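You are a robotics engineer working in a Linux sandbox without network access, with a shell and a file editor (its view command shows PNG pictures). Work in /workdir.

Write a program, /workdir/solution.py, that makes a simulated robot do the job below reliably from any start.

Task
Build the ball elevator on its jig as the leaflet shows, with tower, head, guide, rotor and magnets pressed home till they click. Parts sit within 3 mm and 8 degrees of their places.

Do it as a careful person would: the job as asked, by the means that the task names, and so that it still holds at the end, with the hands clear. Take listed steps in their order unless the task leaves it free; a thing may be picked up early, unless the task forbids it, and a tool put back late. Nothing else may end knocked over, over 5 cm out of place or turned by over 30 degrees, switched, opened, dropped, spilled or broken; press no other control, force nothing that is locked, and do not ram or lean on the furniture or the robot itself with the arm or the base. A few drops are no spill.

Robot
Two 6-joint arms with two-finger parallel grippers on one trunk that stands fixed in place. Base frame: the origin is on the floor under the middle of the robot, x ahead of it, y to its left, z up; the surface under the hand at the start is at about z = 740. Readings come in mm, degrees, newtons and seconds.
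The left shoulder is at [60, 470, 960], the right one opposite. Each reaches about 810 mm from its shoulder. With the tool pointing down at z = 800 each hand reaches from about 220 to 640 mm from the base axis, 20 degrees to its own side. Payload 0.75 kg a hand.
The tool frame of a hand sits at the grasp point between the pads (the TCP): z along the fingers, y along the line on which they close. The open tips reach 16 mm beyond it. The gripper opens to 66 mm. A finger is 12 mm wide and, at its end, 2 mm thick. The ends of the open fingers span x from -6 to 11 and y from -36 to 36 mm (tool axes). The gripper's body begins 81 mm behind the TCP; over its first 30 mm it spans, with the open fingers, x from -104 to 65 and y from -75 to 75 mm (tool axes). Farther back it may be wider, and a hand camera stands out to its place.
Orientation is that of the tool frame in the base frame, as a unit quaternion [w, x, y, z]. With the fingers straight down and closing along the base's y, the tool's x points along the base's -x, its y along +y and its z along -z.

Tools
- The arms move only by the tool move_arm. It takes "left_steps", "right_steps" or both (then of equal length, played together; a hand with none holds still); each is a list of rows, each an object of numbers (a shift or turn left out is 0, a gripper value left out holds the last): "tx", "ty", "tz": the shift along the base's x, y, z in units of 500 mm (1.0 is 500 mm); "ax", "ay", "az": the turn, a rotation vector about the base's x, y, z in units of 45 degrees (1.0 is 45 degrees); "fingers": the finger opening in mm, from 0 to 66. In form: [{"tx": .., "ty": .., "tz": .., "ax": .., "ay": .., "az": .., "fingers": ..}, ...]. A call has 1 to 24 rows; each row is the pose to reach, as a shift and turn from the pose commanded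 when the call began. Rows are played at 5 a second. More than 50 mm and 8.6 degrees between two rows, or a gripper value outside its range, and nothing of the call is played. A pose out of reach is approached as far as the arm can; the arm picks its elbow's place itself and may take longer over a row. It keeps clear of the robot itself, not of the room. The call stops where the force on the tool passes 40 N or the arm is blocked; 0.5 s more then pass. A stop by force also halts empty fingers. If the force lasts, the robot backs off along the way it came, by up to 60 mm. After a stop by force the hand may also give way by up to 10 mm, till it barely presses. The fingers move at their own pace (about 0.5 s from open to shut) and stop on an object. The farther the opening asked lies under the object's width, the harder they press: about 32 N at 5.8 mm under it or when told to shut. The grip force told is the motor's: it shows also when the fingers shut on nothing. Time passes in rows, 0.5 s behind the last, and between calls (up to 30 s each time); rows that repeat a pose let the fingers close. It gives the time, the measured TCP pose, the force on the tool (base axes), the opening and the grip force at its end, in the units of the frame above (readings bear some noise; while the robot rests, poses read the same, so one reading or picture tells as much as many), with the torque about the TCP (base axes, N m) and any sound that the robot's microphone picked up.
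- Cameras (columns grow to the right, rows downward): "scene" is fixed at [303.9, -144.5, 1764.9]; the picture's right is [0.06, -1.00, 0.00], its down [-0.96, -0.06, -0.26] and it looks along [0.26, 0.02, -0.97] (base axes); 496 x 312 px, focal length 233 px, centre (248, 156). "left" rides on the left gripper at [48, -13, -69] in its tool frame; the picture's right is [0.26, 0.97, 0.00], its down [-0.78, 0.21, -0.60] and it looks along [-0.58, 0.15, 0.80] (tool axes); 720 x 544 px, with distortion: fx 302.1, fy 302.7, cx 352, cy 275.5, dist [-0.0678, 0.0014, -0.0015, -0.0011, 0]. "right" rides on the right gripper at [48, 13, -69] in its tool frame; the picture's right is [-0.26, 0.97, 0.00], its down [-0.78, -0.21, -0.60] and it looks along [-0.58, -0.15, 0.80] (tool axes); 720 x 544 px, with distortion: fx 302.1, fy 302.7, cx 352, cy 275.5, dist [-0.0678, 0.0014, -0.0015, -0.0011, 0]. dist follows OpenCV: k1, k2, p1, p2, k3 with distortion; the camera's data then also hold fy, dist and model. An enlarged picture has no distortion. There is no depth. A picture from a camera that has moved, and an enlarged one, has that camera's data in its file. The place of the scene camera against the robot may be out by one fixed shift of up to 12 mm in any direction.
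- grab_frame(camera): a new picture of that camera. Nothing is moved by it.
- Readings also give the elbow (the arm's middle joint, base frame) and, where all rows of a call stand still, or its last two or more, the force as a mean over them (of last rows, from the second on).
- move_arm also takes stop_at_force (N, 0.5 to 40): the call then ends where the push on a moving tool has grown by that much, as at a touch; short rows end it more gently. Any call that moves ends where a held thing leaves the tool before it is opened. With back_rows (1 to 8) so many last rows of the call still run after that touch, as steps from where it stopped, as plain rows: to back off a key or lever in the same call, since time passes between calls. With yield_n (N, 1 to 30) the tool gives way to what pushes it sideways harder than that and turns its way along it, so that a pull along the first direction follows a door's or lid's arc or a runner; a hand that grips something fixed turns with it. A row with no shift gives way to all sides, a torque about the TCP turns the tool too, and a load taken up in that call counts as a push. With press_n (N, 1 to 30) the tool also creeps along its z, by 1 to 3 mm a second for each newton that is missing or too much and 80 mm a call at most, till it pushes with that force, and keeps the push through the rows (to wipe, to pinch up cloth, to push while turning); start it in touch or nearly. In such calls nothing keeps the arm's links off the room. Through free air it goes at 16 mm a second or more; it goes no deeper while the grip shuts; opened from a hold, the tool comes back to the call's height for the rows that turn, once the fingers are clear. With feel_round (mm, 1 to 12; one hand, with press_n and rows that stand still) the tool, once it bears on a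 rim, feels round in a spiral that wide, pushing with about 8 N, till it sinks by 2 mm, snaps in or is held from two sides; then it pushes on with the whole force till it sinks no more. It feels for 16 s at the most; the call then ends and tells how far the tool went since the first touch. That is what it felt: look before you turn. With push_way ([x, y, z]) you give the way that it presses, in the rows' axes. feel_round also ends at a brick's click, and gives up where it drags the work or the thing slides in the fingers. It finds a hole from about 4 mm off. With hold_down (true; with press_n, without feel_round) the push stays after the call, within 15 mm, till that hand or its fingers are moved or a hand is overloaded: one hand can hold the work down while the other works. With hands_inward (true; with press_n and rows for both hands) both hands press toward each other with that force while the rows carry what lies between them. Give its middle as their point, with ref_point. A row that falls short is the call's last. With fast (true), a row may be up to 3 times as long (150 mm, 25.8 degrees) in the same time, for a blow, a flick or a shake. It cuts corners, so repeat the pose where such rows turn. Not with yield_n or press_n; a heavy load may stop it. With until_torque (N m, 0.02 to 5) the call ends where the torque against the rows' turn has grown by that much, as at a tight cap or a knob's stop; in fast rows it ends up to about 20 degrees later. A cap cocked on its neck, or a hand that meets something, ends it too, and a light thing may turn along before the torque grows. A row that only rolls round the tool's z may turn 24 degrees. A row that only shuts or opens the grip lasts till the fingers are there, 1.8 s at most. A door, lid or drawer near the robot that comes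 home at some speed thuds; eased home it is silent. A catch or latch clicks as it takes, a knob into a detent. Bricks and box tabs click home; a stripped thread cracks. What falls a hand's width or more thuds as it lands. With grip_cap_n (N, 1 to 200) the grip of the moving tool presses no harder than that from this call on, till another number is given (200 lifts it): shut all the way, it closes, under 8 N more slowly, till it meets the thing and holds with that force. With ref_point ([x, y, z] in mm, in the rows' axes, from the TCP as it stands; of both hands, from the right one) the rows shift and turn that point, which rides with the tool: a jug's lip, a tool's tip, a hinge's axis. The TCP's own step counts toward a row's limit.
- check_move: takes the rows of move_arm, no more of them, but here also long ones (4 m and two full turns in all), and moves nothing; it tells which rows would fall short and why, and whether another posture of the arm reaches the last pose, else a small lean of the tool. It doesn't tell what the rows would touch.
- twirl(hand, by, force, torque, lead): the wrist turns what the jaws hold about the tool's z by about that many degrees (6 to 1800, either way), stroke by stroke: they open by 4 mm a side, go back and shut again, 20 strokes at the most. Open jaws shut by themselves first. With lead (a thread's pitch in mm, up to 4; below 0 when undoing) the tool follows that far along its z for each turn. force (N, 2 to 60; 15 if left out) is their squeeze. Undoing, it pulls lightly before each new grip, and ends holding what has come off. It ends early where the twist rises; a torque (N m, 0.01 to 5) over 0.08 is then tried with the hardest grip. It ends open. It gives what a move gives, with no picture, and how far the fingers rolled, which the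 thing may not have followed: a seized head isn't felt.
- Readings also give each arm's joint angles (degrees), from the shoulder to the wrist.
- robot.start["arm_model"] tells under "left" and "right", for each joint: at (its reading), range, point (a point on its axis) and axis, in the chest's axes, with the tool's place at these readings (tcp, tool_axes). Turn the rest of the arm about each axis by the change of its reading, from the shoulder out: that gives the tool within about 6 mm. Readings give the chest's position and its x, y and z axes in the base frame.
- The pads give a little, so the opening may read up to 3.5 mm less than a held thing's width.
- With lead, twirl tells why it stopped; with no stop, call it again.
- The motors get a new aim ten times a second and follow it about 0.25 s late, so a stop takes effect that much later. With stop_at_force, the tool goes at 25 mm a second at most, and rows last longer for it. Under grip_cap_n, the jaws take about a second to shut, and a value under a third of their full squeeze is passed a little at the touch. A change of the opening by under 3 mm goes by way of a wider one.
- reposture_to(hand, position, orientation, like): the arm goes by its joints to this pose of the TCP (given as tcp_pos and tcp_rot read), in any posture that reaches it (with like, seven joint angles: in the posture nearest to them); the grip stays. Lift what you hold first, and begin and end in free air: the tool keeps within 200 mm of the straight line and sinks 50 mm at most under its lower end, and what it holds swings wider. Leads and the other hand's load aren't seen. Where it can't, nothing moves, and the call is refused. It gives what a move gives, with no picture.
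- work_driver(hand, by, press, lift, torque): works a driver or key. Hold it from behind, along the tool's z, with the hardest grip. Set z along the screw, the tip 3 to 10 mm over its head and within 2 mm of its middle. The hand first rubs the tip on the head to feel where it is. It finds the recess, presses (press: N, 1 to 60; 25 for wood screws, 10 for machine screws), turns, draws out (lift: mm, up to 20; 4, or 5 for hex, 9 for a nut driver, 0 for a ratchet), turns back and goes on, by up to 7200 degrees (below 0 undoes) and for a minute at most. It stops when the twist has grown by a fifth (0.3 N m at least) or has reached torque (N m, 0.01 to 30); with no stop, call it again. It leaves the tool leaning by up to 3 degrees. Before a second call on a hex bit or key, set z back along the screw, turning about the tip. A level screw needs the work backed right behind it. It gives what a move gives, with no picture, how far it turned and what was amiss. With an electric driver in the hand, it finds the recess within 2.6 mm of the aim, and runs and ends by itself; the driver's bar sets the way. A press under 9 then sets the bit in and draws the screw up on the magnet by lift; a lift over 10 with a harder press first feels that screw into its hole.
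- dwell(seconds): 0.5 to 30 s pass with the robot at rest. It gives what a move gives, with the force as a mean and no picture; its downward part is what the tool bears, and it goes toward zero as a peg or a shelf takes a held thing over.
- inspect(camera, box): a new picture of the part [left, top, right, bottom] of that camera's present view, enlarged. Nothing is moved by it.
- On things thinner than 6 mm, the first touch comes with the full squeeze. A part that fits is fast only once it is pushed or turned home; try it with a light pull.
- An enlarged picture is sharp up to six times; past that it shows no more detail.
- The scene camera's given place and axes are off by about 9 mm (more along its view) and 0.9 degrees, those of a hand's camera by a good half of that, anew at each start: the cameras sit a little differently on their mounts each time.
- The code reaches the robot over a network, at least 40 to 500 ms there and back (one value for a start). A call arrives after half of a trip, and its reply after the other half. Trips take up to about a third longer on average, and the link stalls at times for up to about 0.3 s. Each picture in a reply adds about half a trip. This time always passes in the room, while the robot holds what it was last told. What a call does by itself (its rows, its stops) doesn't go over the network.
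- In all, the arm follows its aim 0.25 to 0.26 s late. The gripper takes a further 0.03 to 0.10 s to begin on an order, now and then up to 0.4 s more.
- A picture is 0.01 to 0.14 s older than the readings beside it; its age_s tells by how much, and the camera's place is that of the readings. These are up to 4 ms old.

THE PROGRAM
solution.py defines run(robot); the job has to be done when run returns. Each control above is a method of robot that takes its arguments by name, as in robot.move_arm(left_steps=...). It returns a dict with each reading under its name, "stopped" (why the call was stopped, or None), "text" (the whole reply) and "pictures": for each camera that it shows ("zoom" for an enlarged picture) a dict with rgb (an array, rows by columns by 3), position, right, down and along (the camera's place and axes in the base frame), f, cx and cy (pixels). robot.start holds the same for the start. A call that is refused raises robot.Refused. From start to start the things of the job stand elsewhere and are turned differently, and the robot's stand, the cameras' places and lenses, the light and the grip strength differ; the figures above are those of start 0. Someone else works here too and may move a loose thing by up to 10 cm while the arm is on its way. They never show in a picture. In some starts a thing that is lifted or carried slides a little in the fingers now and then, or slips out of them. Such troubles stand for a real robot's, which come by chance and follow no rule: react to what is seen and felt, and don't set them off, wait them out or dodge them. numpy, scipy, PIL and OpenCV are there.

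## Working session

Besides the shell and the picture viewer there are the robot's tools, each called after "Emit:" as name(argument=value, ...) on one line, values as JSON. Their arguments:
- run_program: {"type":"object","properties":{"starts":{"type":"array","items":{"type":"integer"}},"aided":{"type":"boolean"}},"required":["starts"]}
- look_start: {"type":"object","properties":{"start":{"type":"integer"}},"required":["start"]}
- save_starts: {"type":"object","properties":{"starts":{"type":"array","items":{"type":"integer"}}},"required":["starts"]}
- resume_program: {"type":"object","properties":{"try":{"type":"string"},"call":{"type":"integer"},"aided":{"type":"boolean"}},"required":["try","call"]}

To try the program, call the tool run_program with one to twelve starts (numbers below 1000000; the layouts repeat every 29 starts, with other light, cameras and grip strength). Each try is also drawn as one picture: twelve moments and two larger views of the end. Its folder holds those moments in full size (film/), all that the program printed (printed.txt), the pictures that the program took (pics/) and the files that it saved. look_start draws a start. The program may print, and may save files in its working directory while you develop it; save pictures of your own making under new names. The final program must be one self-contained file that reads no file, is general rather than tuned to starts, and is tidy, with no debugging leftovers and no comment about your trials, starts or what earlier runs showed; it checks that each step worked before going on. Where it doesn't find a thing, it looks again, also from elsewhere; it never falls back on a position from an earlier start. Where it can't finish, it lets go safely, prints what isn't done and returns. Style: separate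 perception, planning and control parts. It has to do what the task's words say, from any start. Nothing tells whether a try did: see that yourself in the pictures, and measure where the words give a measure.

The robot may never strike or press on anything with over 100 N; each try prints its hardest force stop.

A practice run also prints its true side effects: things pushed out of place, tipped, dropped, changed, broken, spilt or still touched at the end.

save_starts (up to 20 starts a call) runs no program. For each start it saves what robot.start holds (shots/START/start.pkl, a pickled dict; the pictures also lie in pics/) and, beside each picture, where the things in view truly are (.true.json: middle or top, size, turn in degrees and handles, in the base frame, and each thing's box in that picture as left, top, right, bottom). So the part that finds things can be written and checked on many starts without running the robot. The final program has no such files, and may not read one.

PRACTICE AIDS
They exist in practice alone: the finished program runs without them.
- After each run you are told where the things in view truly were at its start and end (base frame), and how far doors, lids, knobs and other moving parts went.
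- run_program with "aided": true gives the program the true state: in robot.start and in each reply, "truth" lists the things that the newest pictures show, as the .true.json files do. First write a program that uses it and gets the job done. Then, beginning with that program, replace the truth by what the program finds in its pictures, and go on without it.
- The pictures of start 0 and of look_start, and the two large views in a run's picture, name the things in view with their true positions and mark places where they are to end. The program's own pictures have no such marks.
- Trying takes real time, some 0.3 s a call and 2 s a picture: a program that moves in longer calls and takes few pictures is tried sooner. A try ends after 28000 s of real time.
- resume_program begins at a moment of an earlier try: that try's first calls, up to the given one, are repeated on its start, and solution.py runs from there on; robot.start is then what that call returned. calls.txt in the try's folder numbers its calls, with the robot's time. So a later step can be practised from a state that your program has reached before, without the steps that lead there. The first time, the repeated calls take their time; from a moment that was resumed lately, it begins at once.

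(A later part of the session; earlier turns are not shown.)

```bash
cd /workdir && cat src/60_control.py src/70_bench.py
```

```text
# ======================================================================================================
# Control: moving the soft arms, and taking pictures
# ======================================================================================================

SAG = np.array([0, 0.13, 0.14, 0.56, 0.25, 0])          # degrees that a joint sinks per N m of the arm's weight
STICK = np.array([0.14, 0.35, 0.2, 0.06, 0.08, 0.1])    # degrees that a joint trails its aim through friction
DRAG = np.array([0, 0.085, 0.04, 0.05, 0.03, 0])        # and how many more per N m
STIFFNESS = np.array([2.0, 4.3, 4.5, 1.3, 1.5, 0.3])    # N m per degree
JITTER = np.array([0.04, 0.14, 0.15, 0.08, 0.09, 0.09])  # degrees by which a joint misses by chance
FINELY = {"yield_n": 30}                                # such calls follow their rows most exactly


def camera_pose(picture):
    u, _, v = np.linalg.svd(np.stack([picture["right"], picture["down"], picture["along"]], 1))
    return pose(picture["position"], u @ v)


class Arm:
    """What one arm reads, what it was last told, and what it holds."""

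    def __init__(self, hand, start):
        self.hand = hand
        self.chain = Chain(hand, np.round(np.add(start["chest position"], start["arm_model"][hand]["point"][1])))
        self.read(start)
        self.aim = self.reading - 0.8 * SAG * self.chain.loads(self.reading)
        self.lens = {key: value for key, value in start["pictures"][hand].items() if key != "rgb"}
        self.picture_size = np.array(start["pictures"][hand]["rgb"].shape[1::-1])
        self.limb = Limb(hand, self.chain.shoulder, inverse(self.chain.tool(self.reading)) @ camera_pose(self.lens))
        self.stick, self.doubt = STICK.copy(), np.multiply.outer((STICK + 0.05) ** 2, np.diag([1, 0.3]))
        self.way, self.bias, self.held, self.in_hand = np.zeros(6), np.eye(4), None, None

    def read(self, reply):
        """Takes the readings; the joint angles are sharpened with the tool's pose, which is told more finely."""
        angles = np.delete(reply[self.hand + "_joint angles"], 2)
        told = pose(reply[self.hand + "_tcp_pos"], Rotation.from_quat(np.roll(reply[self.hand + "_tcp_rot"], -1)).as_matrix())
        J = self.chain.rates(angles)
        weighted = J.T * np.repeat([1, 0.2], 3)
        self.reading = angles + np.linalg.solve(weighted @ J + 5 * np.eye(6), weighted @ difference(self.chain.tool(angles), told))
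        self.opening = reply[self.hand + "_gripper_width"]
        self.force = np.array(reply.get(self.hand + "_mean force", reply[self.hand + "_contact_force"]))

    @property
    def q(self):
        return self.limb.true(self.reading)

    @property
    def tool(self):
        return self.limb.tool(self.q)

    def balls(self):
        return hand_balls(self.limb, self.opening, None if self.held is None else (self.held.shape, self.in_hand))

    def resting_aim(self, postures):
        """The aims under which the joints stay in these postures without straining against their friction."""
        readings = self.limb.reading(postures)
        return readings - SAG * self.limb.loads(readings)

    def rows_along(self, path, speed):
        """Postures along a dense path, one for each row, and the way (-1 to 1) that each joint last turned."""
        tools = self.limb.tool(path)
        turns = Rotation.from_matrix(tools[1:, :3, :3] @ np.swapaxes(tools[:-1, :3, :3], 1, 2)).magnitude() / RAD
        shifts, steps = norm(np.diff(tools[:, :3, 3], axis=0), axis=1), np.diff(path, axis=0)
        progress = np.r_[0, np.cumsum(np.max([shifts / speed * 5, turns / 6.5, np.abs(steps).max(1) / 11], 0) + 1e-9)]
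        paces = np.cumsum(np.r_[0.5, np.ones(int(progress[-1])), 0.5, 0])
        rows = np.array([np.interp(paces / paces[-1] * progress[-1], progress, joint) for joint in path.T]).T
        ways = [np.zeros(6)]
        for step in np.diff(np.vstack([path[0], rows]), axis=0):
            ways.append(np.clip(ways[-1] + step / 0.05, -1, 1))
        return rows, np.array(ways[1:])

    def moving_aim(self, postures, ways):
        """The aims under which the joints, turning these ways, just get to these postures."""
        return self.resting_aim(postures) + ways * (self.stick + DRAG * np.abs(self.limb.loads(postures)))

    def learn(self, start, goal, way):
        """Shares out what a move through free air missed between each joint's aim and its friction."""
        miss, span = np.clip(self.q - goal, -3, 3), norm(goal - start)
        miss *= np.where(np.abs(self.q - start) < 0.3 * np.abs(goal - start), 1.5, 1)
        self.doubt += np.diag([0.02 ** 2 + min(0.01 * span, 0.4) ** 2, 0.005 ** 2 + min(0.002 * span, 0.03) ** 2])
        rates = np.stack([np.ones(6), -way], 1) * ((np.abs(way) > 0.9) | (np.abs(miss) > 0.3))[:, None]
        spread = np.einsum("jab,jb->ja", self.doubt, rates)
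        gain = spread / ((spread * rates).sum(1) + JITTER ** 2)[:, None]
        self.doubt -= gain[:, :, None] * spread[:, None]
        self.aim, self.stick = self.aim + gain[:, 0] * miss, np.clip(self.stick + gain[:, 1] * miss, -STICK, 3 * STICK)

    def least_harm(self, J, wanted, harm):
        """The joint step for which J gives what is wanted; joints whose scatter would do more harm than good stay."""
        trials = []
        for used in itertools.product((0, 1), repeat=6):
            step = np.linalg.solve((J * used).T @ (J * used) + 1e-3 * np.eye(6), (J * used).T @ wanted)
            scatter = JITTER * used * (1 - 0.35 * np.sign(step) * self.way)
            trials.append((np.sum((J @ step - wanted) ** 2) + np.sum((harm * scatter) ** 2), step))
        return min(trials[1:], key=first)[1]

    def surest_step(self, frame):
        """The joint step that takes a frame riding on the tool 1 mm down its z with the least scatter sideways."""
        J = carry_over(frame) @ self.limb.rates(self.q)
        return self.least_harm(np.diag([1, 1, 30, 1.5, 1.5, 1.5]) @ J, np.r_[-30 * Z, 0, 0, 0], J[:2])

    def bearing_aim(self, tool, way, force, point):
        """The aim for a pose that is met moving this way, with this push at this point (all in the base frame)."""
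        goal, (_, places, axes) = self.limb.posture(tool), self.limb.links(self.q)
        self.way = np.clip((self.limb.posture(pose(way) @ tool) - goal) / 0.04, -1, 1)
        return self.moving_aim(goal, self.way) + np.cross(axes, point - places) @ force / 1000 / STIFFNESS


class Rig:
    """Both arms and their cameras."""

    def __init__(self, robot):
        self.robot, self.arms = robot, {hand: Arm(hand, robot.start) for hand in HANDS}
        self.clicks, self.pops = 0, 0

    def other(self, arm):
        return self.arms[other_hand(arm.hand)]

    def take(self, reply):
        for arm in self.arms.values():
            arm.read(reply)
        heard = str(reply.get("heard"))
        self.clicks += heard.count("snap") + heard.count("click")
        self.pops += heard.count("pop")
        return reply

    def play(self, moves, fingers=None, **options):
        """Plays rows of joint aims for one arm or both; steps that are too long for a row are split."""
        moves = {arm: np.vstack([arm.aim, aims]) for arm, aims in moves.items()}
        lengths = np.max([[max(np.divide(gap(a, b), (47, 8.2))) for a, b in itertools.pairwise(arm.chain.tool(aims))]
                          for arm, aims in moves.items()], 0)
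        times = np.concatenate([k + np.arange(1, n + 1) / n for k, n in enumerate(lengths.astype(int) + 1)])
        for chunk in np.array_split(times, (len(times) + 23) // 24):
            rows = {arm: np.array([np.interp(chunk, np.arange(len(aims)), joint) for joint in aims.T]).T
                    for arm, aims in moves.items()}
            steps = {arm.hand + "_steps": self.steps(arm, rows[arm], fingers) for arm in moves}
            stopped = self.take(self.robot.move_arm(**steps, **options))["stopped"]
            for arm in moves:
                arm.aim = arm.reading - 0.8 * SAG * arm.limb.loads(arm.reading) if stopped else rows[arm][-1]
                arm.doubt[:, 0, 0] += bool(stopped)
            if stopped:
                raise Setback(stopped)

    @staticmethod
    def steps(arm, rows, fingers):
        origin, steps = arm.chain.tool(arm.aim), []
        for T in arm.chain.tool(rows):
            numbers = np.r_[(T[:3, 3] - origin[:3, 3]) / 500, turn_of(T @ inverse(origin)) / 45].round(7).tolist()
            steps.append(dict(zip(("tx", "ty", "tz", "ax", "ay", "az"), numbers)))
            if fingers is not None:
                steps[-1]["fingers"] = float(fingers)
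        return steps

    def follow(self, arm, path, speed=190.0, fingers=None, free=True, **options):
        """Moves along a dense path of postures and leaves the joints at rest."""
        rows, ways = arm.rows_along(path, speed)
        self.play({arm: np.vstack([arm.moving_aim(rows, ways), arm.resting_aim(rows[-1])])}, fingers, **options)
        arm.way = np.zeros(6)
        if free:
            arm.learn(path[0], path[-1], ways[-1])

    def inch(self, arm, tool, weights, free=True):
        """One small step towards a pose. The joints go on leaning against their friction, which keeps steps smooth."""
        start, J = arm.q, weights @ arm.limb.rates(arm.q)
        step = arm.least_harm(J, weights @ difference(arm.tool, tool), J)
        goal = start + step * np.where(arm.way * step > 0, 0.9, 0.7)
        arm.way = np.where(np.abs(goal - start) > 0.01, np.sign(goal - start), 0.7 * arm.way)
        self.ease({arm: arm.moving_aim(goal, arm.way)})
        if free:
            arm.learn(start, goal, arm.way)

    def ease(self, aims):
        """Takes the aims of one arm or both to new ones close by."""
        self.play({arm: [0.15 * arm.aim + 0.85 * aim, aim] for arm, aim in aims.items()}, **FINELY)

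    def relax(self, *arms):
        """Takes all strain out of the joints."""
        for arm in arms:
            arm.way = np.zeros(6)
        self.ease({arm: arm.resting_aim(arm.q) for arm in arms})

    def slide(self, arm, tool, speed=60.0, free=True):
        """Takes the tool to a pose along a straight line."""
        path = straight(arm.limb, arm.tool, tool)
        if np.abs(np.diff(path, axis=0)).max() > 15 or arm.limb.room(path).min() < -8:
            raise Setback("the %s arm can't go straight there" % arm.hand)
        self.follow(arm, path, speed, free=free, **FINELY)

    def settle(self, arm, tool, tolerances, frame, tries=8):
        """Corrects the pose till a frame that rides on the tool is within these six tolerances; tells if it is."""
        weights = carry_over(frame) / np.reshape(tolerances, (6, 1))
        for _ in range(tries):
            if norm(weights @ difference(arm.tool, tool)) < 1:
                return True
            self.inch(arm, tool, weights)
            log("   try t", round(norm(weights @ difference(arm.tool, tool)), 1))
        return False

    def grip(self, arm, opening, **options):
        self.play({arm: [arm.aim] * 2}, float(np.clip(opening, 0, WIDE_OPEN)), **options)

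    def look(self, arm, target=None, radius=None):
        """A picture from the arm's camera: all that it sees, or enlarged round a ball."""
        lens, size = arm.lens, arm.picture_size
        middle, half = size / 2, size / 2
        if radius is not None:
            local = apply(inverse(arm.limb.camera(arm.reading)), target)
            flat = local[:2] / max(local[2], 1.0)
            shrink = 1 + lens["dist"][0] * min(flat @ flat, 3)
            zoom = np.clip(size[1] / 2 / (lens["f"] * radius * norm(local) / max(local[2], 1.0) ** 2), 1, 6)
            half = size / 2 / zoom
            middle = np.clip((lens["cx"], lens["cy"]) + lens["f"] * shrink * flat, half, size - half)
        box_ = np.rint(np.r_[middle - half, middle + half]).astype(int).tolist()
        picture = self.robot.inspect(camera=arm.hand, box=box_)["pictures"]["zoom"]
        arm.reading = arm.chain.posture(camera_pose(picture) @ inverse(arm.limb.told_mount))
        camera, other = Body(arm.limb.camera(arm.reading)), self.other(arm)
        screens = [Body(inverse(arm.limb.mount), finger_shape(round(arm.opening)), camera),
                   Body(other.tool, finger_shape(round(other.opening))), Body(other.tool, HAND_BODY)]
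        return View(picture, camera, arm.limb, arm.reading, screens)


# ======================================================================================================
# Getting about the bench and looking round it
# ======================================================================================================

PARKED = np.array([8, -18, 102, 0, 88, 0.0])


def cone(direction, spread, rings=2):
    """A direction, and others round it up to so many degrees off."""
    axes = axes_from(direction, (0.61, 0.79, 0.02))
    return np.vstack([direction] + [heading(np.arange(6 * k) * 60 / k, 90 - spread * k / rings) @ axes.T
                                    for k in range(1, rings + 1)])


class Bench:
    """The robot together with what it knows of the things before it."""

    def __init__(self, robot):
        self.rig = Rig(robot)
        self.arms = list(self.rig.arms.values())
        self.map = Map(arm.limb for arm in self.arms)
        self.things, self.jig, self.margin = [], None, 70.0

    def space(self, arm, without=(), other=True):
        """What this arm has to keep clear of."""
        held = [each.held for each in self.arms]
        neighbour = self.rig.other(arm)
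        balls = arm_balls(neighbour.limb, neighbour.q, neighbour.balls()) if other else None
        return Space([thing for thing in self.things if thing not in without and thing not in held], balls)

    def go(self, arm, goal, fingers=None):
        """Takes an arm to a posture by a free way; the other one is parked if it is in the way."""
        stations = find_path(arm.limb, arm.q, goal, arm.balls(), self.space(arm), self.margin)
        neighbour = self.rig.other(arm)
        crowded = Space([], arm_balls(neighbour.limb, neighbour.q, neighbour.balls())).clearance(arm.limb, goal, arm.balls()) \
            < Space([]).clearance(arm.limb, goal, arm.balls(), 8)
        if (stations is None or crowded) and effort(neighbour.q, PARKED) > 0.2:
            self.go(neighbour, PARKED)
            stations = find_path(arm.limb, arm.q, goal, arm.balls(), self.space(arm), self.margin)
        if stations is None:
            raise Setback("no free way for the %s arm" % arm.hand)
        self.rig.follow(arm, joined(stations, 10), fingers=fingers)

    def view(self, arm, target, radius, direction, distance, spread=20, roll=None):
        """A picture round the target, taken from about this direction and distance."""
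        postures, directions = lookouts(arm.limb, target, cone(unit(direction), spread), distance * np.array([0.85, 1, 1.15]))
        away = norm(apply_each(arm.limb.tool(postures), arm.limb.mount[:3, 3]) - target, axis=1)
        costs = effort(postures, arm.q) + angle_between(directions, direction) / 12 + 4 * np.abs(away / distance - 1)
        if roll is not None:
            costs += np.abs(postures[:, 5] - roll) / 15
        index = first_clear(arm.limb, postures, costs, arm.balls(), self.space(arm, other=False), self.margin)
        if index is None:
            raise Setback("no place to look from")
        self.go(arm, postures[index])
        return self.rig.look(arm, target, radius)

    def towards(self, arm, target, elevation, aside=0.0):
        """A direction from the target that leans towards the arm's shoulder."""
        back = arm.limb.shoulder - target
        return heading(np.arctan2(back[1], back[0]) / RAD + aside, elevation)

    def calibrate(self):
        """Finds each camera's seat from its own fingers, then the joints' offsets from views of the jig."""
        for arm in self.arms:
            shots = []
            for opening, aside in ((16, -15), (WIDE_OPEN, 15)):
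                self.rig.grip(arm, opening)
                shots.append((self.view(arm, MIDDLE, None, self.towards(arm, MIDDLE, 60, aside), 380), arm.opening))
            mount, covariance, support = fit_mount(arm.limb, shots)
            self.map.seat_camera(arm.limb, mount, covariance)
            log("mount", arm.hand, arm.limb.errors[12:], support)
            for view, _ in shots:
                self.sight_jig(view)
            for elevation, aside, distance, roll in ((65, 0, 300, 0), (80, 0, 250, 110), (45, 0, 260, -30),
                                                     (55, 75, 230, -110), (55, -75, 230, 60), (30, 10, 240, 0)):
                try:
                    direction = self.towards(arm, self.jig.centre, elevation, aside)
                    self.sight_jig(self.view(arm, self.jig.centre, 125, direction, distance, roll=roll))
                except Setback as setback:
                    log("skipped", setback)
                self.margin = 45.0
            self.margin = 70.0
            self.go(arm, PARKED)
        self.map.solve()

    def sight_jig(self, view):
        view.camera.local = view.limb.camera(view.reading)
        view.screens[0].local = inverse(view.limb.mount)
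        found = find_jig(view)
        if found is None:
            log("no jig")
            return
        T, traces = found
        if self.jig is None:
            self.jig = Thing("jig", pose(np.r_[T[:2, 3], TABLE], axes_from(Z, T[:3, 1])))
            self.things.append(self.jig)
            self.map.add(self.jig)
        if np.less(gap(self.jig.T, T), (80, 20)).all():
            self.map.note(view, self.jig, T, traces)
            self.map.solve(keep_open=True)

    def nearest_arm(self, point):
        """The arm that suits a look at this point: a free one, and then the nearer one."""
        return min(self.arms, key=lambda arm: norm(arm.limb.shoulder - point) + 1000 * (arm.held is not None))

    def missing(self):
        kinds = [thing.kind for thing in self.things]
        return [kind for kind in dict.fromkeys(PARTS) if kinds.count(kind) < PARTS.count(kind)]

    def sweep(self, aside=0.0):
        """Views that together cover the table."""
        views = []
        for arm in self.arms:
            for x, y in ((590, 90), (340, 90), (340, 290), (590, 290), (580, 470), (340, 460)):
                target = np.array([x, y * SIDE[arm.hand] - 20, TABLE])
                try:
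                    views.append(self.view(arm, target, 165, self.towards(arm, target, 72, aside), 300))
                except Setback as setback:
                    log("skipped", setback)
            self.go(arm, PARKED)
        return views

    def survey(self):
        """Finds the leaflet, the table, the trays and then the parts."""
        back = np.array([760, -40, TABLE + 90])
        self.things.append(find_leaflet([self.view(arm, back, None, self.towards(arm, back, 35, 20 * SIDE[arm.hand]), 520)
                                         for arm in reversed(self.arms)]))
        views = self.sweep()
        self.things += find_furniture(views)
        self.margin = 45.0
        self.follow_clues(views)
        self.search()
        self.margin = 22.0

    def search(self, around=None):
        """Looks for the missing parts: round the given place first, then all over the table."""
        if around is not None:
            arm, place = self.nearest_arm(around), np.r_[around[:2], TABLE]
            self.follow_clues([self.view(arm, place, 165, self.towards(arm, place, 68, aside), 300) for aside in (0, 70, -70)])
        for aside in (40, -40):
            if self.missing():
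                self.follow_clues(self.sweep(aside))

    def lose(self, thing):
        """Forgets a part that isn't where it was, and looks for it."""
        self.things.remove(thing)
        self.map.drop(thing)
        self.search(thing.centre)

    def follow_clues(self, views):
        """Takes a close look at each place where these views show something unknown, till all parts are found."""
        clues, puzzles = Clues(views, self.things), []
        while self.missing() and len(puzzles) < 6:
            place, mark = clues.take()
            log("clue", place, mark)
            if mark < 0.22:
                break
            thing = self.identify(place)
            if thing is None:
                puzzles.append(place)
            else:
                clues.explain(thing)
        for place, aside in itertools.product(puzzles[:3], (50, -50)):
            if self.missing():
                self.identify(place, aside, unusual=True)

    def identify(self, place, aside=0.0, unusual=False):
        """The missing part that lies at this place, if any; it joins the known things."""
        arm = self.nearest_arm(place)
        try:
            wide = self.view(arm, place, 115, self.towards(arm, place, 68, aside), 240)
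        except Setback:
            return None
        close, found = self.rig.look(arm, place, 48), []
        keep("wide", wide, place=place), keep("close", close, place=place)
        green = green_middle(wide, place)
        for kind in self.missing():
            shape = SHAPES[kind]
            spot, reach = (green, 0.4 * shape.radius + 5) if shape.colour == "green" else (place, 0.9 * shape.radius + 5)
            if spot is not None:
                view = wide if shape.radius > 35 else close
                score, thing = guesses(view, kind, spot, self.things, reach, unusual)[0]
                taken = any(other.distance(apply(thing.T, (shape.skin + shape.centre) / 2)).min() < 0
                            for other in self.things if other.kind in PARTS)
                log("   try", kind, score, looks_like(view, thing), taken)
                if score > 0.45 and not taken and (shape.colour == "green" or looks_like(view, thing)):
                    found.append((score - 0.3 * (kind == "magnet"), thing))
        for _, thing in sorted(found, key=first, reverse=True)[:2]:
            self.things.append(thing)
            if self.pinpoint(thing):
                return thing
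            self.things.remove(thing)
        return None

    def pinpoint(self, thing):
        """Looks at a loose part from three sides and settles its pose; tells whether it is there."""
        arm, views = self.nearest_arm(thing.centre), []
        for elevation, aside in ((72, 0), (50, 65), (50, -65)):
            direction = self.towards(arm, thing.centre, elevation, aside)
            views.append(self.view(arm, thing.centre, thing.shape.radius + 12, direction, 170 + thing.shape.radius, 30))
        score, T = best_pose(views, thing, self.things)
        resting, *spreads = at_rest(thing.kind, T, self.things)
        log("pinpoint", thing.kind, score, spreads, resting[:3, 3], "rise", resting[2, 3] - T[2, 3])
        for view in views:
            keep("pin", view, Thing(thing.kind, T))
        if score < SURE[thing.kind]:
            return False
        self.map.drop(thing)
        thing.local = resting
        self.map.add(thing, *spreads)
        for view in views:
            seen = Thing(thing.kind, T)
            traces, _ = fit([(view, seen)], [seen], [Tie(seen, (1, 1))], (1.2, 0.7), self.near(thing), 150)
            self.map.note(view, thing, seen.T, traces)
        self.map.solve()
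        return True

    def near(self, thing):
        return [other for other in self.things
                if other is not thing and other.kind in PARTS and norm(other.centre - thing.centre) < 150]
```

```bash
cd /workdir && cat src/50_space.py src/55_grasps.py
```

```text
# ======================================================================================================
# Planning: free space, paths and places to look from
# ======================================================================================================

def blocks(*sizes, turns=(0,)):
    """Boxes (x0, x1, y0, y1, z0, z1), each repeated at these turns about z, as their poses and half sizes."""
    sizes = np.reshape(sizes, (-1, 3, 2))
    return [(turn(Z * angle) @ pose(size.mean(1)), np.ptp(size, axis=1) / 2) for size in sizes for angle in turns]


TRAY_BULK = blocks((-110, 110, -110, 110, -20, 4)) + blocks((107, 110, -110, 110, 0, 10), turns=(0, 90, 180, 270))
BULK = {
    "jig": blocks((-75, 75, -55, 55, 0, 9)) + blocks((45, 75, -55, 55, 0, 14), (-75, 75, 29.5, 55, 0, 14), turns=(0, 180)),
    "foot": blocks((-34, 45, -29, 29, 0, 14), (-45, -34, -20, 20, 0, 14)),
    "tower": blocks((-14.5, 14.5, -21, 21, 0, 62.3), (-10, 10, -14, 14, -9.3, 0)),
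    "cover": blocks((0, 2.7, -13, 13, 0, 34), (0, 9.4, -13, 13, 23.4, 34)),
    "motor": blocks((0, 13.5, -8, 8, -8, 8), (13.5, 33.4, -10, 10, -8, 8), (-10.3, 0, -2, 2, -2, 2)),
    "head": blocks((-11.5, 11.5, -21, 21, -8, 20), (-14, 12.5, -17, 17, 20, 38), (-21.5, 15, -16, 24, 38, 56.8)),
    "guide": blocks((-20, 10, -7.5, 5.9, 0, 13.2), (-27, -16, -14, 0, 0, 13.2), (-31, -22, -28, -12, 0, 13.2),
                    (-8, 8, -4, 4, -8, 0)),
    "rotor": blocks((0, 42, -5, 5, 0, 9.6), (40.5, 55.5, -7.5, 7.5, 0, 9.6), (0, 8, -5, 5, 0, 22.7), turns=(0, 120, 240)),
    "magnet": blocks((-5, 5, -5, 5, 0, 15)),
    "dark tray": TRAY_BULK + blocks((64, 77, 35.5, 73, 0, 19)),
    "white tray": TRAY_BULK + blocks((24, 86, 38, 90, 0, 13), *((x - 8, x + 8, y - 8, y + 8, 0, 9) for x, y in RINGS)),
    "leaflet": [(shift(-29, 0, 132) @ turn(Y * 27) @ shift(15), np.array([20, 214, 152]))],
    "table": blocks((-600, 400, -700, -615, 0, 900), (390, 500, -700, 900, 0, 900), (-200, 400, 740, 1200, 0, 150)),
}
PLATFORM = (pose((0, 0, 700)), np.array([178, 640, 136]))
FAR = 40.0


def finger_points():
    """Points all over one finger's end."""
    tip, root = FINGER_END[[0, 7]], FINGER_END[[8, 15]]
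    points = []
    for share in (0, 0.06, 0.13, 0.22, 0.33, 0.46, 0.62, 0.8, 1):
        low, high = tip + share * (root - tip)
        xs, ys = (np.linspace(low[k], high[k], int((high[k] - low[k]) / (4.5 + 6 * share)) + 2) for k in (0, 1))
        points += [(x, y, low[2], 0) for x in xs for y in ys if x in xs[[0, -1]] or y in ys[[0, -1]]]
    return np.array(points)


FINGER_BALLS = np.vstack([finger_points(), [(x, 15, -45, 14) for x in (-12, 2, 15)], [(x, 12, -68, 14) for x in (-10, 8)]])
BODY_BALLS = np.array([(-2, y, -91, 21) for y in (-59, -36, -12, 12, 36, 59)] + [(0, 0, z, 36) for z in (-130, -165, -200)]
                      + [(x, y, z, 22) for x, z in ((-93, -114), (-72, -122)) for y in (-8, 8)] + [(-48, 0, -122, 20)])


def hand_balls(limb, opening, load=None):
    """The gripper as balls (x, y, z, radius) in the tool frame, with a load given as its shape and pose in the hand."""
    finger = FINGER_BALLS + (0, opening / 2, 0, 0)
    balls = [finger, finger * (1, -1, 1, 1), BODY_BALLS]
    if limb is not None:
        balls += [np.r_[apply(limb.mount, (0, 0, -14)), 15], np.r_[apply(limb.mount, (0, 22, -6)), 13]]
    if load is not None:
        balls.append(np.pad(apply(load[1], load[0].skin), ((0, 0), (0, 1))))
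    return np.vstack(balls)


def placed(balls, tools):
    """The balls for each of a stack of tool poses."""
    centres = balls[:, :3] @ np.swapaxes(tools[:, :3, :3], 1, 2) + tools[:, None, :3, 3]
    return np.concatenate([centres, np.broadcast_to(balls[:, 3:], centres.shape[:2] + (1,))], -1).astype(np.float32)


def link_balls(places):
    """Upper arm and forearm as balls, for a stack of joint places."""
    share = np.linspace(0, 1, 7)[:, None]
    centres = np.concatenate([places[:, k, None] * (1 - share) + places[:, k + 1, None] * share for k in (1, 2)], 1)
    return np.concatenate([centres, np.broadcast_to(np.repeat([55, 38], 7)[:, None], centres.shape[:2] + (1,))], -1)


def box_distance(points, T, half):
    beyond = np.abs((points - T[:3, 3]) @ T[:3, :3]) - half
    return norm(np.maximum(beyond, 0), axis=-1) + np.minimum(beyond.max(-1), 0)


class Space:
    """What an arm has to keep clear of: the table, the robot's platform, these things, and the other arm's balls."""

    def __init__(self, things, balls=None):
        self.groups = []
        for boxes in [[PLATFORM]] + [[(thing.T @ T, half) for T, half in BULK[thing.kind]] for thing in things]:
            middles, spans = np.array([T[:3, 3] for T, _ in boxes]), np.array([np.abs(T[:3, :3]) @ h for T, h in boxes])
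            self.groups.append(((middles - spans).min(0), (middles + spans).max(0), boxes))
        self.balls = None if balls is None else np.vstack([balls[balls[:, 3] > 0], balls[balls[:, 3] == 0][::2] + (0, 0, 0, 3)])

    def gaps(self, balls, enough=FAR):
        """The clearance of each ball; more than enough isn't told."""
        flat = balls.reshape(-1, 4)
        (x, y, z), reach = np.ascontiguousarray(flat[:, :3].T), flat[:, 3] + enough
        gaps = np.minimum(z - flat[:, 3] - TABLE, enough)
        for low, high, boxes in self.groups:
            near = np.flatnonzero((z - reach < high[2]) & (x + reach > low[0]) & (x - reach < high[0])
                                  & (y + reach > low[1]) & (y - reach < high[1]))
            if len(near):
                distance = np.min([box_distance(flat[near, :3], T, half) for T, half in boxes], 0)
                gaps[near] = np.minimum(gaps[near], distance - flat[near, 3])
        if self.balls is not None:
            for radius in np.unique(self.balls[:, 3]):
                centres = self.balls[self.balls[:, 3] == radius, :3]
                near = np.flatnonzero((y + reach + radius > centres[:, 1].min()) & (y - reach - radius < centres[:, 1].max())
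                                      & (z + reach + radius > centres[:, 2].min()))
                distance = cKDTree(centres).query(flat[near, :3])[0] - radius
                gaps[near] = np.minimum(gaps[near], distance - flat[near, 3])
        return gaps.reshape(balls.shape[:-1])

    def clearance(self, limb, postures, balls, enough=FAR):
        """The least clearance of the arm in each posture; its bulky parts are asked to keep a little more."""
        tools, places, _ = limb.links(np.atleast_2d(postures))
        hand = placed(balls, tools)
        both = np.concatenate([hand, np.float32(link_balls(places)[:, 4:])], 1)
        extra = 0.3 * both[0, :, 3]
        both[..., 3] += extra
        housing = hand[:, balls[:, 0] < -60]
        forearm = unit(places[:, 2] - places[:, 3])[:, None]
        away = housing[..., :3] - places[:, None, 3]
        own = norm(away - forearm * np.maximum((away * forearm).sum(-1, keepdims=True), 0), axis=-1) - housing[..., 3]
        return np.where(own.min(1) < 42, -1.0, self.gaps(both, enough).min(1))


def arm_balls(limb, q, balls):
    """A whole arm as balls in the base frame."""
    tools, places, _ = limb.links(q[None])
    return np.vstack([placed(balls, tools)[0], link_balls(places)[0]])


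def joined(stations, step):
    """Postures along straight joint moves through the stations, so close that the hand moves about step mm."""
    path = [stations[0][None]]
    for a, b in zip(stations, stations[1:]):
        count = int(np.abs(b - a) @ (9, 9, 7, 3, 3.5, 1.8) / 1.5 / step) + 1
        path.append(a + (b - a) * np.arange(1, count + 1)[:, None] / count)
    return np.vstack(path)


def straight(limb, start, end, step=2.0):
    """Postures that take the tool along a straight line from one pose to another."""
    change = difference(start, end)
    shares = np.linspace(0, 1, int(max(norm(change[:3]), 2 * norm(change[3:])) / step) + 2)
    return limb.posture(np.array([nudged(start, change * share) for share in shares]))


def find_path(limb, start, goal, balls, space, margin=22.0):
    """Stations of a free way between two postures, or None. It tries the direct way, then ever higher ones."""
    ends = np.minimum(space.clearance(limb, [start, goal], balls, margin), margin) - 1.5
    tips = limb.tool(np.array([start, goal]))[:, :3, 3]

    def free(stations):
        path = joined(stations, 10)
        away = norm(limb.tool(path)[:, None, :3, 3] - tips, axis=-1)
        needed = np.minimum((ends + 0.2 * away).min(1), margin - 1)
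        return (space.clearance(limb, path, balls, margin) >= needed).all()

    def raised(q, by):
        return np.clip(q + np.multiply(by, (0, -1, 0.3, 0, 0, 0)), JOINT_LOW - 6, JOINT_HIGH + 6)

    ways = [[]] + [[raised(start, a), raised(goal, b)] for a, b in
                   sorted(itertools.product((0, 6, 14, 25, 40), repeat=2), key=sum)[1:]]
    chance = np.random.default_rng(0)
    for _ in range(60):
        between = start + (goal - start) * chance.uniform(0, 1, 6)
        between[[1, 2, 4]] = chance.uniform((-35, 80, 30), (10, 120, 85))
        ways.append([raised(start, chance.uniform(0, 25)), between, raised(goal, chance.uniform(0, 25))])
    return next(([start] + way + [goal] for way in ways if free([start] + way + [goal])), None)


def lookouts(limb, target, directions, distances, rolls=range(0, 360, 30)):
    """Postures in which the camera sees the target clear of the fingers, and the direction to the camera in each."""
    directions = np.reshape(directions, (-1, 1, 1, 3))
    sights = poses(target + directions * np.reshape(distances, (-1, 1, 1)), axes_from(-directions, (0.6, 0.8, 0.01)))
    aside = turn(X * -22) @ inverse(limb.mount)
    postures = limb.posture(sights @ poses(np.zeros(3), spin(2, np.array(rolls, float))) @ aside)
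    good = limb.room(postures) > 3
    return postures[good], np.broadcast_to(directions, good.shape + (3,))[good]


def effort(a, b):
    """About how many seconds a move between postures takes."""
    return norm((a - b) * (1.5, 1.5, 1.2, 0.8, 1, 0.8), axis=-1) / 40


def first_clear(limb, postures, costs, balls, space, margin):
    """The index of the cheapest posture that keeps the margin, or None."""
    order = np.argsort(costs)
    for batch in np.array_split(order, len(order) // 60 + 1):
        if len(batch):
            clear = space.clearance(limb, postures[batch], balls, margin + 1) >= margin
            if clear.any():
                return batch[clear.argmax()]
    return None


# ======================================================================================================
# Planning: how to hold the parts
# ======================================================================================================

# Where the pads meet a part: the point between them, the line along which they close, the width, and a cost.
PINCHES = {
    "foot": [((5, 0, 10), Y, 58, 0), ((38.4, 0, 10.5), X, 13.2, 2)],
    "tower": [((0, 0, 36), Y, 42, 0), ((0, 0, 50), Y, 42, 0.3), ((0, 15, 36), X, 29, 1.5), ((0, -15, 36), X, 29, 1.5)],
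    "cover": [((4.7, 0, 28.7), Y, 25.9, 0), ((4.7, 0, 28.7), X, 9.4, 0)],
    "motor": [((5, 0, 4), Y, 16, 0), ((4, 0, 1), Y, 16, 0.2)],
    "head": [((-3, 4, 51.5), Y, 40.15, 0), ((-3.2, 8, 50.5), X, 36.5, 0.8)],
    "guide": [((-1, -0.8, 7), Y, 13.3, 0), ((-20, -5.5, 6.6), Z, 13.2, 2), ((-24.2, -13.3, 6.6), Z, 13.2, 2.5)],
    "rotor": [((0, 0, 17), heading(angle), 15.86, 0) for angle in (0, 30)],
    "magnet": [((0, 0, 12), Y, 10, 0)],
}
STAND_OFF = 45.0
Grasps = namedtuple("Grasps", "tools widths costs")   # the tool poses are in the part's frame


@lru_cache(maxsize=None)
def same_ways(kind):
    """The turns of a part that make no difference to the elevator."""
    if kind == "magnet":
        return np.array([twin @ turn(Z * angle) for twin in twins(kind) for angle in range(0, 360, 15)])
    return np.array(twins(kind)[:1 if kind == "motor" else None])


@lru_cache(maxsize=None)
def grasps(kind):
    """The ways to hold a part."""
    found = []
    for point, line, width, cost in PINCHES[kind]:
        balls = hand_balls(None, width + 1.5)
        balls = np.vstack([balls - (0, 0, back, 0) for back in (0, 8, 16, 30)])
        for angle, side in itertools.product(range(0, 360, 10), (1, -1)[:1 if kind == "magnet" else 2]):
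            tool = pose(point, axes_from(X if line[2] else -Z, side * line)) @ turn(Y * angle) @ pose(-PAD)
            if (SHAPES[kind].distance(apply(tool, balls[:, :3])) > balls[:, 3]).all():
                found.append((tool, width, cost))
    return Grasps(*(np.array(column) for column in zip(*found)))


def reach_costs(limb, tools, out):
    """What it costs the joints to come to each tool pose along its z, and to leave it this way; and the postures."""
    stations = np.stack([tools, tools @ shift(z=-12), tools @ shift(z=-STAND_OFF), pose(out * 12) @ tools,
                         pose(out * 35) @ tools], -3)
    postures = limb.posture(stations)
    room = limb.room(postures).min(-1)
    smooth = np.ptp(postures, axis=-2).max(-1) < 40
    return np.where(smooth & (room > 0), 6 / (np.abs(room) + 4), np.inf), postures


def hold_costs(limb, kind, holds, T, out, space=None):
    """For each grasp of a part at pose T its cost, and the turn of the part that suits it best.

    Without a space, only the level on which the part lies is kept clear of.
    """
    tools, widths = T @ same_ways(kind)[:, None] @ holds.tools, holds.widths
    costs = np.full(tools.shape[:2], np.inf)
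    for width in np.unique(widths):
        balls = hand_balls(limb, min(width + 6, WIDE_OPEN))
        level = TABLE if space else apply(T, SHAPES[kind].corners)[:, 2].min()
        height = (tools[..., 2, :3] @ balls[:, :3].T - 1.3 * balls[:, 3]).min(-1) + tools[..., 2, 3] - level
        chosen = (height > 1) & (widths == width)
        reach, postures = reach_costs(limb, tools[chosen], out)
        clearance, good = np.minimum(height[chosen], 8), np.isfinite(reach)
        if space and good.any():
            clearance[good] = space.clearance(limb, postures[good].reshape(-1, 6), balls, 8).reshape(good.sum(), -1).min(1)
        costs[chosen] = reach + np.where(clearance > 0.2, 3 / (np.abs(clearance) + 0.7), np.inf)
    costs += 0.5 * (1 + tools[..., 2, 2]) + 0.5 * (1 + tools[..., :3, 2] @ out)
    return costs.min(0), same_ways(kind)[costs.argmin(0)]


def widest_opening(limb, tool, width, space):
    """The opening with which to come to a grasp, or leave it."""
    postures = limb.posture(np.array([tool @ shift(z=-back) for back in (0, 6, 14, 30)]))
    openings = np.minimum(width + np.array([18, 13, 9, 6]), WIDE_OPEN)
    clearances = np.array([space.clearance(limb, postures, hand_balls(limb, opening), 3).min() for opening in openings])
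    return openings[np.argmax(clearances > clearances.max() - 0.3)]


@lru_cache(maxsize=None)
def steady_rests(kind):
    """The ways of lying in which a part can be set down, each with a cost."""
    if kind == "magnet":
        return list(zip(rests(kind), (0, 5)))
    found = []
    for rest in rests(kind)[:1 if kind == "motor" else None]:
        corners, middle = apply(rest, SHAPES[kind].corners), apply(rest, SHAPES[kind].middle)
        sides = ConvexHull(corners[corners[:, 2] < 0.3, :2]).equations
        tipping = np.arctan2(-(sides[:, :2] @ middle[:2] + sides[:, 2]).max(), middle[2]) / RAD
        if tipping > 7:
            found.append((rest, 20 / tipping))
    return sorted(found, key=lambda item: item[1] - item[0][2, 2])[:6]


def free_spots(things, radius, wishes):
    """For each wished place the nearest one where a part of this size has room on the table or a tray."""
    table = next(thing for thing in things if thing.kind == "table")
    spots = np.array([(x, y, 0.0) for x in range(240, 600, 15) for y in range(-420, 421, 15)])
    spots = spots[apply(inverse(table.T), spots)[:, 0] > radius - 375]
    spots[:, 2] = [level_at(spot, things) for spot in spots]
    room = np.full(len(spots), 60.0)
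    for thing in things:
        for T, half in BULK[thing.kind]["tray" in thing.kind:]:
            tall = thing.kind in PARTS
            room = np.minimum(room, box_distance(spots + 5 * Z, thing.T @ T, half) - radius - 15 * tall)
    penalty = np.where(room > 4, 1500 / (np.abs(room) + 5), np.inf)
    return np.unique([spots[np.argmin(norm(spots[:, :2] - wish, axis=1) + penalty)] for wish in wishes], axis=0)


class Route:
    """The cheapest way for a part to its seat: in one hold, or set down and taken anew once or twice."""

    DETOUR = 6.0
    WISHES = [(280, 0), (430, 0), (370, 220), (370, -220)]

    def __init__(self, limbs, part, seat, things, fees=(0, 0)):
        self.limbs, self.kind, self.seat, self.holds = limbs, part.kind, seat, grasps(part.kind)
        self.things = [thing for thing in things if thing is not part]
        self.space, self.stops = Space(self.things), None
        self.at_seat = np.array([self.seat_costs(limb, self.holds)[0] + fee for limb, fee in zip(limbs, fees)])

    def seat_costs(self, limb, holds):
        return hold_costs(limb, self.kind, holds, self.seat, self.seat[:3, 2], self.space)

    def lying_costs(self, T, space):
        return np.array([hold_costs(limb, self.kind, self.holds, T, Z, space)[0] for limb in self.limbs]) + self.holds.costs / 2

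    def lay_out_stops(self):
        shape = SHAPES[self.kind]
        period = {"rotor": 120, "magnet": 180}.get(self.kind, 360)
        self.stops, self.fees = zip(*[(pose(spot) @ turn(Z * yaw) @ rest, self.DETOUR + fee)
                                      for spot in free_spots(self.things, 0.85 * shape.radius, self.WISHES)
                                      for rest, fee in steady_rests(self.kind)
                                      for yaw in range(0, 30 if self.kind == "magnet" and not fee else period, 30)])
        self.at_stops, self.checked = np.array([self.lying_costs(T, None) for T in self.stops]), set()

    def best_stop(self, arrival):
        """The cost and index of the best stop, by a function that gives the cost of getting the part to each."""
        if self.stops is None:
            self.lay_out_stops()
        while True:
            onward = (self.at_stops + self.at_seat).min((1, 2)) + self.fees
            by_another = (self.at_stops + onward[:, None, None]).min(0)
            totals = arrival() + np.minimum(onward, (self.at_stops + by_another).min((1, 2)) + self.fees)
            best = totals.argmin()
            if best in self.checked:
                return totals[best], best
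            self.at_stops[best] = self.lying_costs(self.stops[best], self.space)
            self.checked.add(best)

    def first_hold(self, T, shunned):
        """Which limb takes the part at pose T, by which grasp, and the turn of the part to which that grasp applies."""
        taking = self.lying_costs(T, self.space) + shunned
        totals = taking + self.at_seat + self.holds.costs / 2
        if totals.min() > taking.min() + self.at_seat.min() + self.DETOUR + 1:
            cost, stop = self.best_stop(lambda: (self.at_stops + taking).min((1, 2)))
            if cost < totals.min():
                totals = self.at_stops[stop] + taking
        if np.isinf(totals.min()):
            raise Setback("no way to take the %s to its place" % self.kind)
        side, index = np.unravel_index(totals.argmin(), totals.shape)
        log("   route", self.kind, totals.min(), taking[side, index], self.at_seat[side, index], "best", taking.min(1), self.at_seat.min(1))
        return side, index, hold_costs(self.limbs[side], self.kind, self.holds, T, Z, self.space)[1][index]

    def goal(self, limb, in_hand, width):
        """The pose to which to bring the part as it is held, and whether that is its seat."""
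        hold = Grasps(inverse(in_hand)[None], np.array([width]), np.zeros(1))
        (direct,), (twist,) = self.seat_costs(limb, hold)
        if direct < self.at_seat.min() + self.DETOUR + 2:
            return self.seat @ twist, True
        if self.stops is None:
            self.lay_out_stops()
        arrivals = [hold_costs(limb, self.kind, hold, T, Z, self.space) for T in self.stops]
        cost, stop = self.best_stop(lambda: np.concatenate([costs for costs, _ in arrivals]))
        if np.isinf(cost):
            raise Setback("nowhere to take the %s as it is held" % self.kind)
        return self.stops[stop] @ arrivals[stop][1][0], False
```

```bash
cd /workdir && cat tools/debug.py tools/ed.py tools/lg.sh tools/after.sh tools/show.py tools/dev.py tools/build.sh exp/c10.py exp/c7.py
```

```text
import pickle as _pickle, time as _time, traceback as _tb
np.set_printoptions(precision=2, suppress=True, linewidth=220)
_LOG, _KEPT, _T0 = [], [], _time.process_time()
_STATE = {'t': 0, 'calls': 0}
def log(*a):
    _LOG.append("%4d %5.0f %4.0f " % (_STATE['calls'], _STATE['t'], _time.process_time() - _T0) + " ".join("%.2f" % x if isinstance(x, (float, np.floating)) else str(x) for x in a))
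def keep(tag, view, *bodies, **extra):
    sc = [(b.T, 'hand' if b.shape is HAND_BODY else float(b.shape.pieces[0][0, 1] + 0.4) * 2) for b in view.screens]
    _KEPT.append(dict(tag=tag, call=_STATE['calls'], jpg=cv2.imencode('.jpg', view.rgb, [1, 97, cv2.IMWRITE_JPEG_SAMPLING_FACTOR, cv2.IMWRITE_JPEG_SAMPLING_FACTOR_444])[1], f=view.f, middle=view.middle, camera=view.camera.T, hand=view.limb and view.limb.hand,
                      reading=view.reading, screens=sc, bodies=[(b.kind, b.T) for b in bodies], **extra))
def dump(**extra):
    open('log.txt', 'w').write("\n".join(_LOG) + "\n")
    _pickle.dump(dict(kept=_KEPT, **extra), open('kept.pkl', 'wb'))
class Spy:
    def __init__(self, robot):
        self._r, self.start, self.Refused, self.truth = robot, robot.start, robot.Refused, []; self.seen = {}
    def __getattr__(self, name):
        def call(**k):
            _STATE['calls'] += 1
            r = getattr(self._r, name)(**k)
            _STATE['t'] = r.get('t', _STATE['t'])
            if r.get('truth'): self.truth = r['truth']; self.seen.update({(t['name'], tuple(t['centre'])): t for t in self.truth})
            for l in r['text'].split('\n'):
                if l.startswith('heard') or r['stopped'] and not l.startswith(('left_', 'right_', 't:', 'chest', 'truth')): log('   try >>', r['heard'].replace(' ', '').upper()) if l.startswith('heard') else log('   >>', l[:300])
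            return r
        return call
def save(obj, name):
    names = {id(v): ('g', k) for k, v in globals().items() if isinstance(v, (type, Shape)) and not k.startswith('_') and getattr(v, '__module__', '') == Spy.__module__}
    names.update({id(v): ('s', k) for k, v in SHAPES.items()})
    class P(_pickle.Pickler):
        def persistent_id(self, o): return ('r', 0) if isinstance(o, Spy) else names.get(id(o))
    with open('state_%s.pkl' % name, 'wb') as f: P(f).dump((obj, dict(_STATE)))
    log('SAVED', name)
def restore(path, robot):
    class U(_pickle.Unpickler):
        def persistent_load(self, p): return robot if p[0] == 'r' else SHAPES[p[1]] if p[0] == 's' else globals()[p[1]]
    obj, st = U(open('/workdir/runs/' + path, 'rb')).load(); _STATE.update(st)
    return obj
import glob
def ed(prefix,*pairs):
    p=glob.glob(f'/workdir/src/{prefix}_*.py')[0] if prefix[0].isdigit() else '/workdir/'+prefix
    s=open(p).read()
    for a,b in zip(pairs[::2],pairs[1::2]):
        if isinstance(a,tuple):
            i=s.index(a[0]);j=s.index(a[1],i+1) if a[1] else len(s);s=s[:i]+b+s[j:]
        else:
            assert s.count(a)==1,(p,s.count(a),a[:80]);s=s.replace(a,b)
    open(p,'w').write(s)
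#!/bin/bash
# compact log view: lg.sh RUN [from-call] [to-call]
awk -v a=${2:-0} -v b=${3:-99999} '($1+0>=a && $1+0<=b) || $1!~/^[0-9]+$/' /workdir/runs/$1/log.txt | awk '/   try /{printf " %s=%s%s",$5,$6,($7=="True"?"+":"");next}{printf "\n%s",$0}' | tr -s ' ' | cut -c1-${W:-220}; echo
#!/bin/bash
# after.sh RUN savedname [to]
n=$(grep "SAVED $2" /workdir/runs/$1/log.txt | head -1 | awk '{print $1}'); /workdir/tools/lg.sh $1 ${n:-0} $3
# show.py RUN tags from to [cols] [size] [raw]
import sys
exec(open('/workdir/tools/dev.py').read())
a=sys.argv
D=kept(a[1]);ks=[k for k in D['kept'] if int(a[3])<=k['call']<=int(a[4]) and k['tag'] in a[2].split(',')]
print([(k['tag'],k['call'],k['hand']) for k in ks])
cols=int(a[5]) if len(a)>5 else 3;size=int(a[6]) if len(a)>6 else 480
if os.path.exists('/workdir/tmp/a.png'): os.remove('/workdir/tmp/a.png')
mont([draw(kview(k),[] if len(a)>7 else kbodies(k),kbodies(k),crop=False,size=size) for k in ks],'/workdir/tmp/a.png',cols)
import sys,glob,pickle,time,os
sys.path.insert(0,'/workdir/tools')
for f in sorted(glob.glob('/workdir/src/*.py')): exec(compile(open(f).read(),f,'exec'))
from mont import mont,Image
from views import load,upright
from truth import truth
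np.set_printoptions(precision=2,suppress=True,linewidth=200)
def campose(c):
    u,_,v=np.linalg.svd(np.stack([c['right'],c['down'],c['along']],1));return pose(c['position'],u@v)
def draw(view,bodies,others=(),zoom=1,crop=True,size=None):
    img=cv2.resize(view.rgb,None,fx=zoom,fy=zoom,interpolation=cv2.INTER_CUBIC);allp=[]
    for b in bodies:
        t=Trace(view,b,others,2000)
        if len(t)<8: continue
        t.search(4);_,bel=t.misses(max(2,.45*t.scale));allp.append(t.pixels)
        for p,w in zip(t.pixels,bel): cv2.circle(img,tuple(np.rint(((p+.5)*zoom-.5)*16).astype(int)),18,(255,0,255) if w>.2 else (255,0,0),-1,cv2.LINE_AA,4)
    if crop and allp:
        p=np.vstack(allp);c=(p.min(0)+p.max(0))/2*zoom;r=((p.max(0)-p.min(0)).max()/2+25)*zoom
        im=Image.fromarray(img).crop((int(c[0]-r),int(c[1]-r),int(c[0]+r),int(c[1]+r)))
        return im.resize((size,size),Image.LANCZOS) if size else im
    im=Image.fromarray(img)
    return im.resize((size,int(size*im.height/im.width)),Image.LANCZOS) if size else im

def toolpose(r,h): q=list(r[h+'_tcp_rot']);return pose(r[h+'_tcp_pos'],Rotation.from_quat(q[1:]+q[:1]).as_matrix())
def undist(c):
    K=np.array([[c['f'],0,c['cx']-.5],[0,c['fy'],c['cy']-.5],[0,0,1]]);K2=K.copy();K2[1,1]=c['f']
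    return {**c,'rgb':cv2.undistort(c['rgb'],K,np.array(c['dist']),None,K2)}
def plot(series,w=800,h=150,lim=None,label=''):
    im=np.full((h,w,3),255,np.uint8);lo,hi=lim or (min(np.min(s) for s in series),max(np.max(s) for s in series))
    for g in np.arange(np.ceil(lo),hi,1): im[int((hi-g)/(hi-lo)*(h-1))]=200 if g else 120
    for s,c in zip(series,[(255,0,0),(0,0,255),(0,150,0),(0,0,0),(200,120,0),(200,0,200)]):
        cv2.polylines(im,[np.int32(np.c_[np.linspace(0,w-1,len(s)),(hi-np.asarray(s))/(hi-lo)*(h-1)])],False,c,1,cv2.LINE_AA)
    cv2.putText(im,label,(3,12),0,.45,(0,0,0));im[-1]=0;im[:,-1]=0;return Image.fromarray(im)
def log(*a): print(*["%.2f"%x if isinstance(x,(float,np.floating)) else x for x in a])
def keep(*a,**k): pass
def kept(run): return pickle.load(open(glob.glob(f'/workdir/runs/{run}/kept.pkl')[0],'rb'))
def kview(k):
    cam=Body(k['camera']);sc=[Body(T,HAND_BODY if w=='hand' else finger_shape(round(w))) for T,w in k['screens']]
    v=View(dict(rgb=cv2.imdecode(k['jpg'],1),f=k['f'],cx=k['middle'][0]+.5,cy=k['middle'][1]+.5),cam,None,k['reading'],sc);v.hand=k['hand'];return v
def kbodies(k): return [Thing(n,T) for n,T in k['bodies']]
NAMES={'elevator jig':'jig','elevator foot':'foot','motor cover':'cover','gear motor':'motor','elevator tower':'tower','chute head':'head','curved ball guide':'guide','three-armed rotor':'rotor','rod magnet':'magnet','elevator parts tray':'dark tray','rotor parts tray':'white tray','ball elevator leaflet':'leaflet'}
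def mytruth(D):
    tj=[t for t in D['truth'] if 'jig' in t['name']][0];J=D['jig'];W=pose([*J[:2,3],740],axes_from(Z,J[:3,1]))@inverse(pose([*tj['centre'][:2],740])@turn(Z*tj['yaw']))
    return [(NAMES[t['name']],apply(W,t['centre']),t['yaw']+turn_of(W)[2],t['tilt']) for t in D['truth'] if t['name'] in NAMES]
def start_of(s): return pickle.load(open(f'/workdir/shots/{s}/start.pkl','rb'))
def layout(s):
    out=[]
    for t in truth(s):
        k=NAMES.get(t['name'])
        if k in('jig','white tray','dark tray'): out.append(Thing(k,shift(*t['centre'][:2],740)@turn(Z*t['yaw'])))
    return sorted(out,key=lambda t:t.kind!='jig')+[Thing('leaflet',shift(max(754,out[0].T[0,3]+210),-60,740))]
def state(run,name):
    class U(pickle.Unpickler):
        def persistent_load(self, p): return None if p[0] == 'r' else SHAPES[p[1]] if p[0] == 's' else globals()[p[1]]
    return U(open(glob.glob(f'/workdir/runs/{run}/state_{name}.pkl')[0], 'rb')).load()[0]
def get(b,kind,i=0): return [t for t in b.things if t.kind==kind][i]
#!/bin/bash
# usage: build.sh [extra files appended]
cd /workdir; cat src/*.py "$@" > solution.py; python3 -m py_compile solution.py && wc -l solution.py; rm -rf __pycache__
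def run(robot):
    robot = Spy(robot); b = restore('026_start16/state_guide.pkl', robot); b.rig.pops = 0
    for t in b.built[1:]: t.local = t.seat = JOINS[t.kind].seat
    try:
        b.bring('rotor'); save(b, 'rotor')
        for k in range(3): b.bring('magnet', k); save(b, 'magnet%d' % k)
    except Exception: log(_tb.format_exc()[-900:])
    finally: dump()
def run(robot):
    robot = Spy(robot); b = Fitter(robot)
    try:
        b.calibrate(); b.survey(); log('missing', b.missing()); save(b, 'survey')
        for kind in PARTS[:6]:
            b.bring(kind); save(b, kind)
    except Exception: log(_tb.format_exc()[-900:])
    finally: dump()
```

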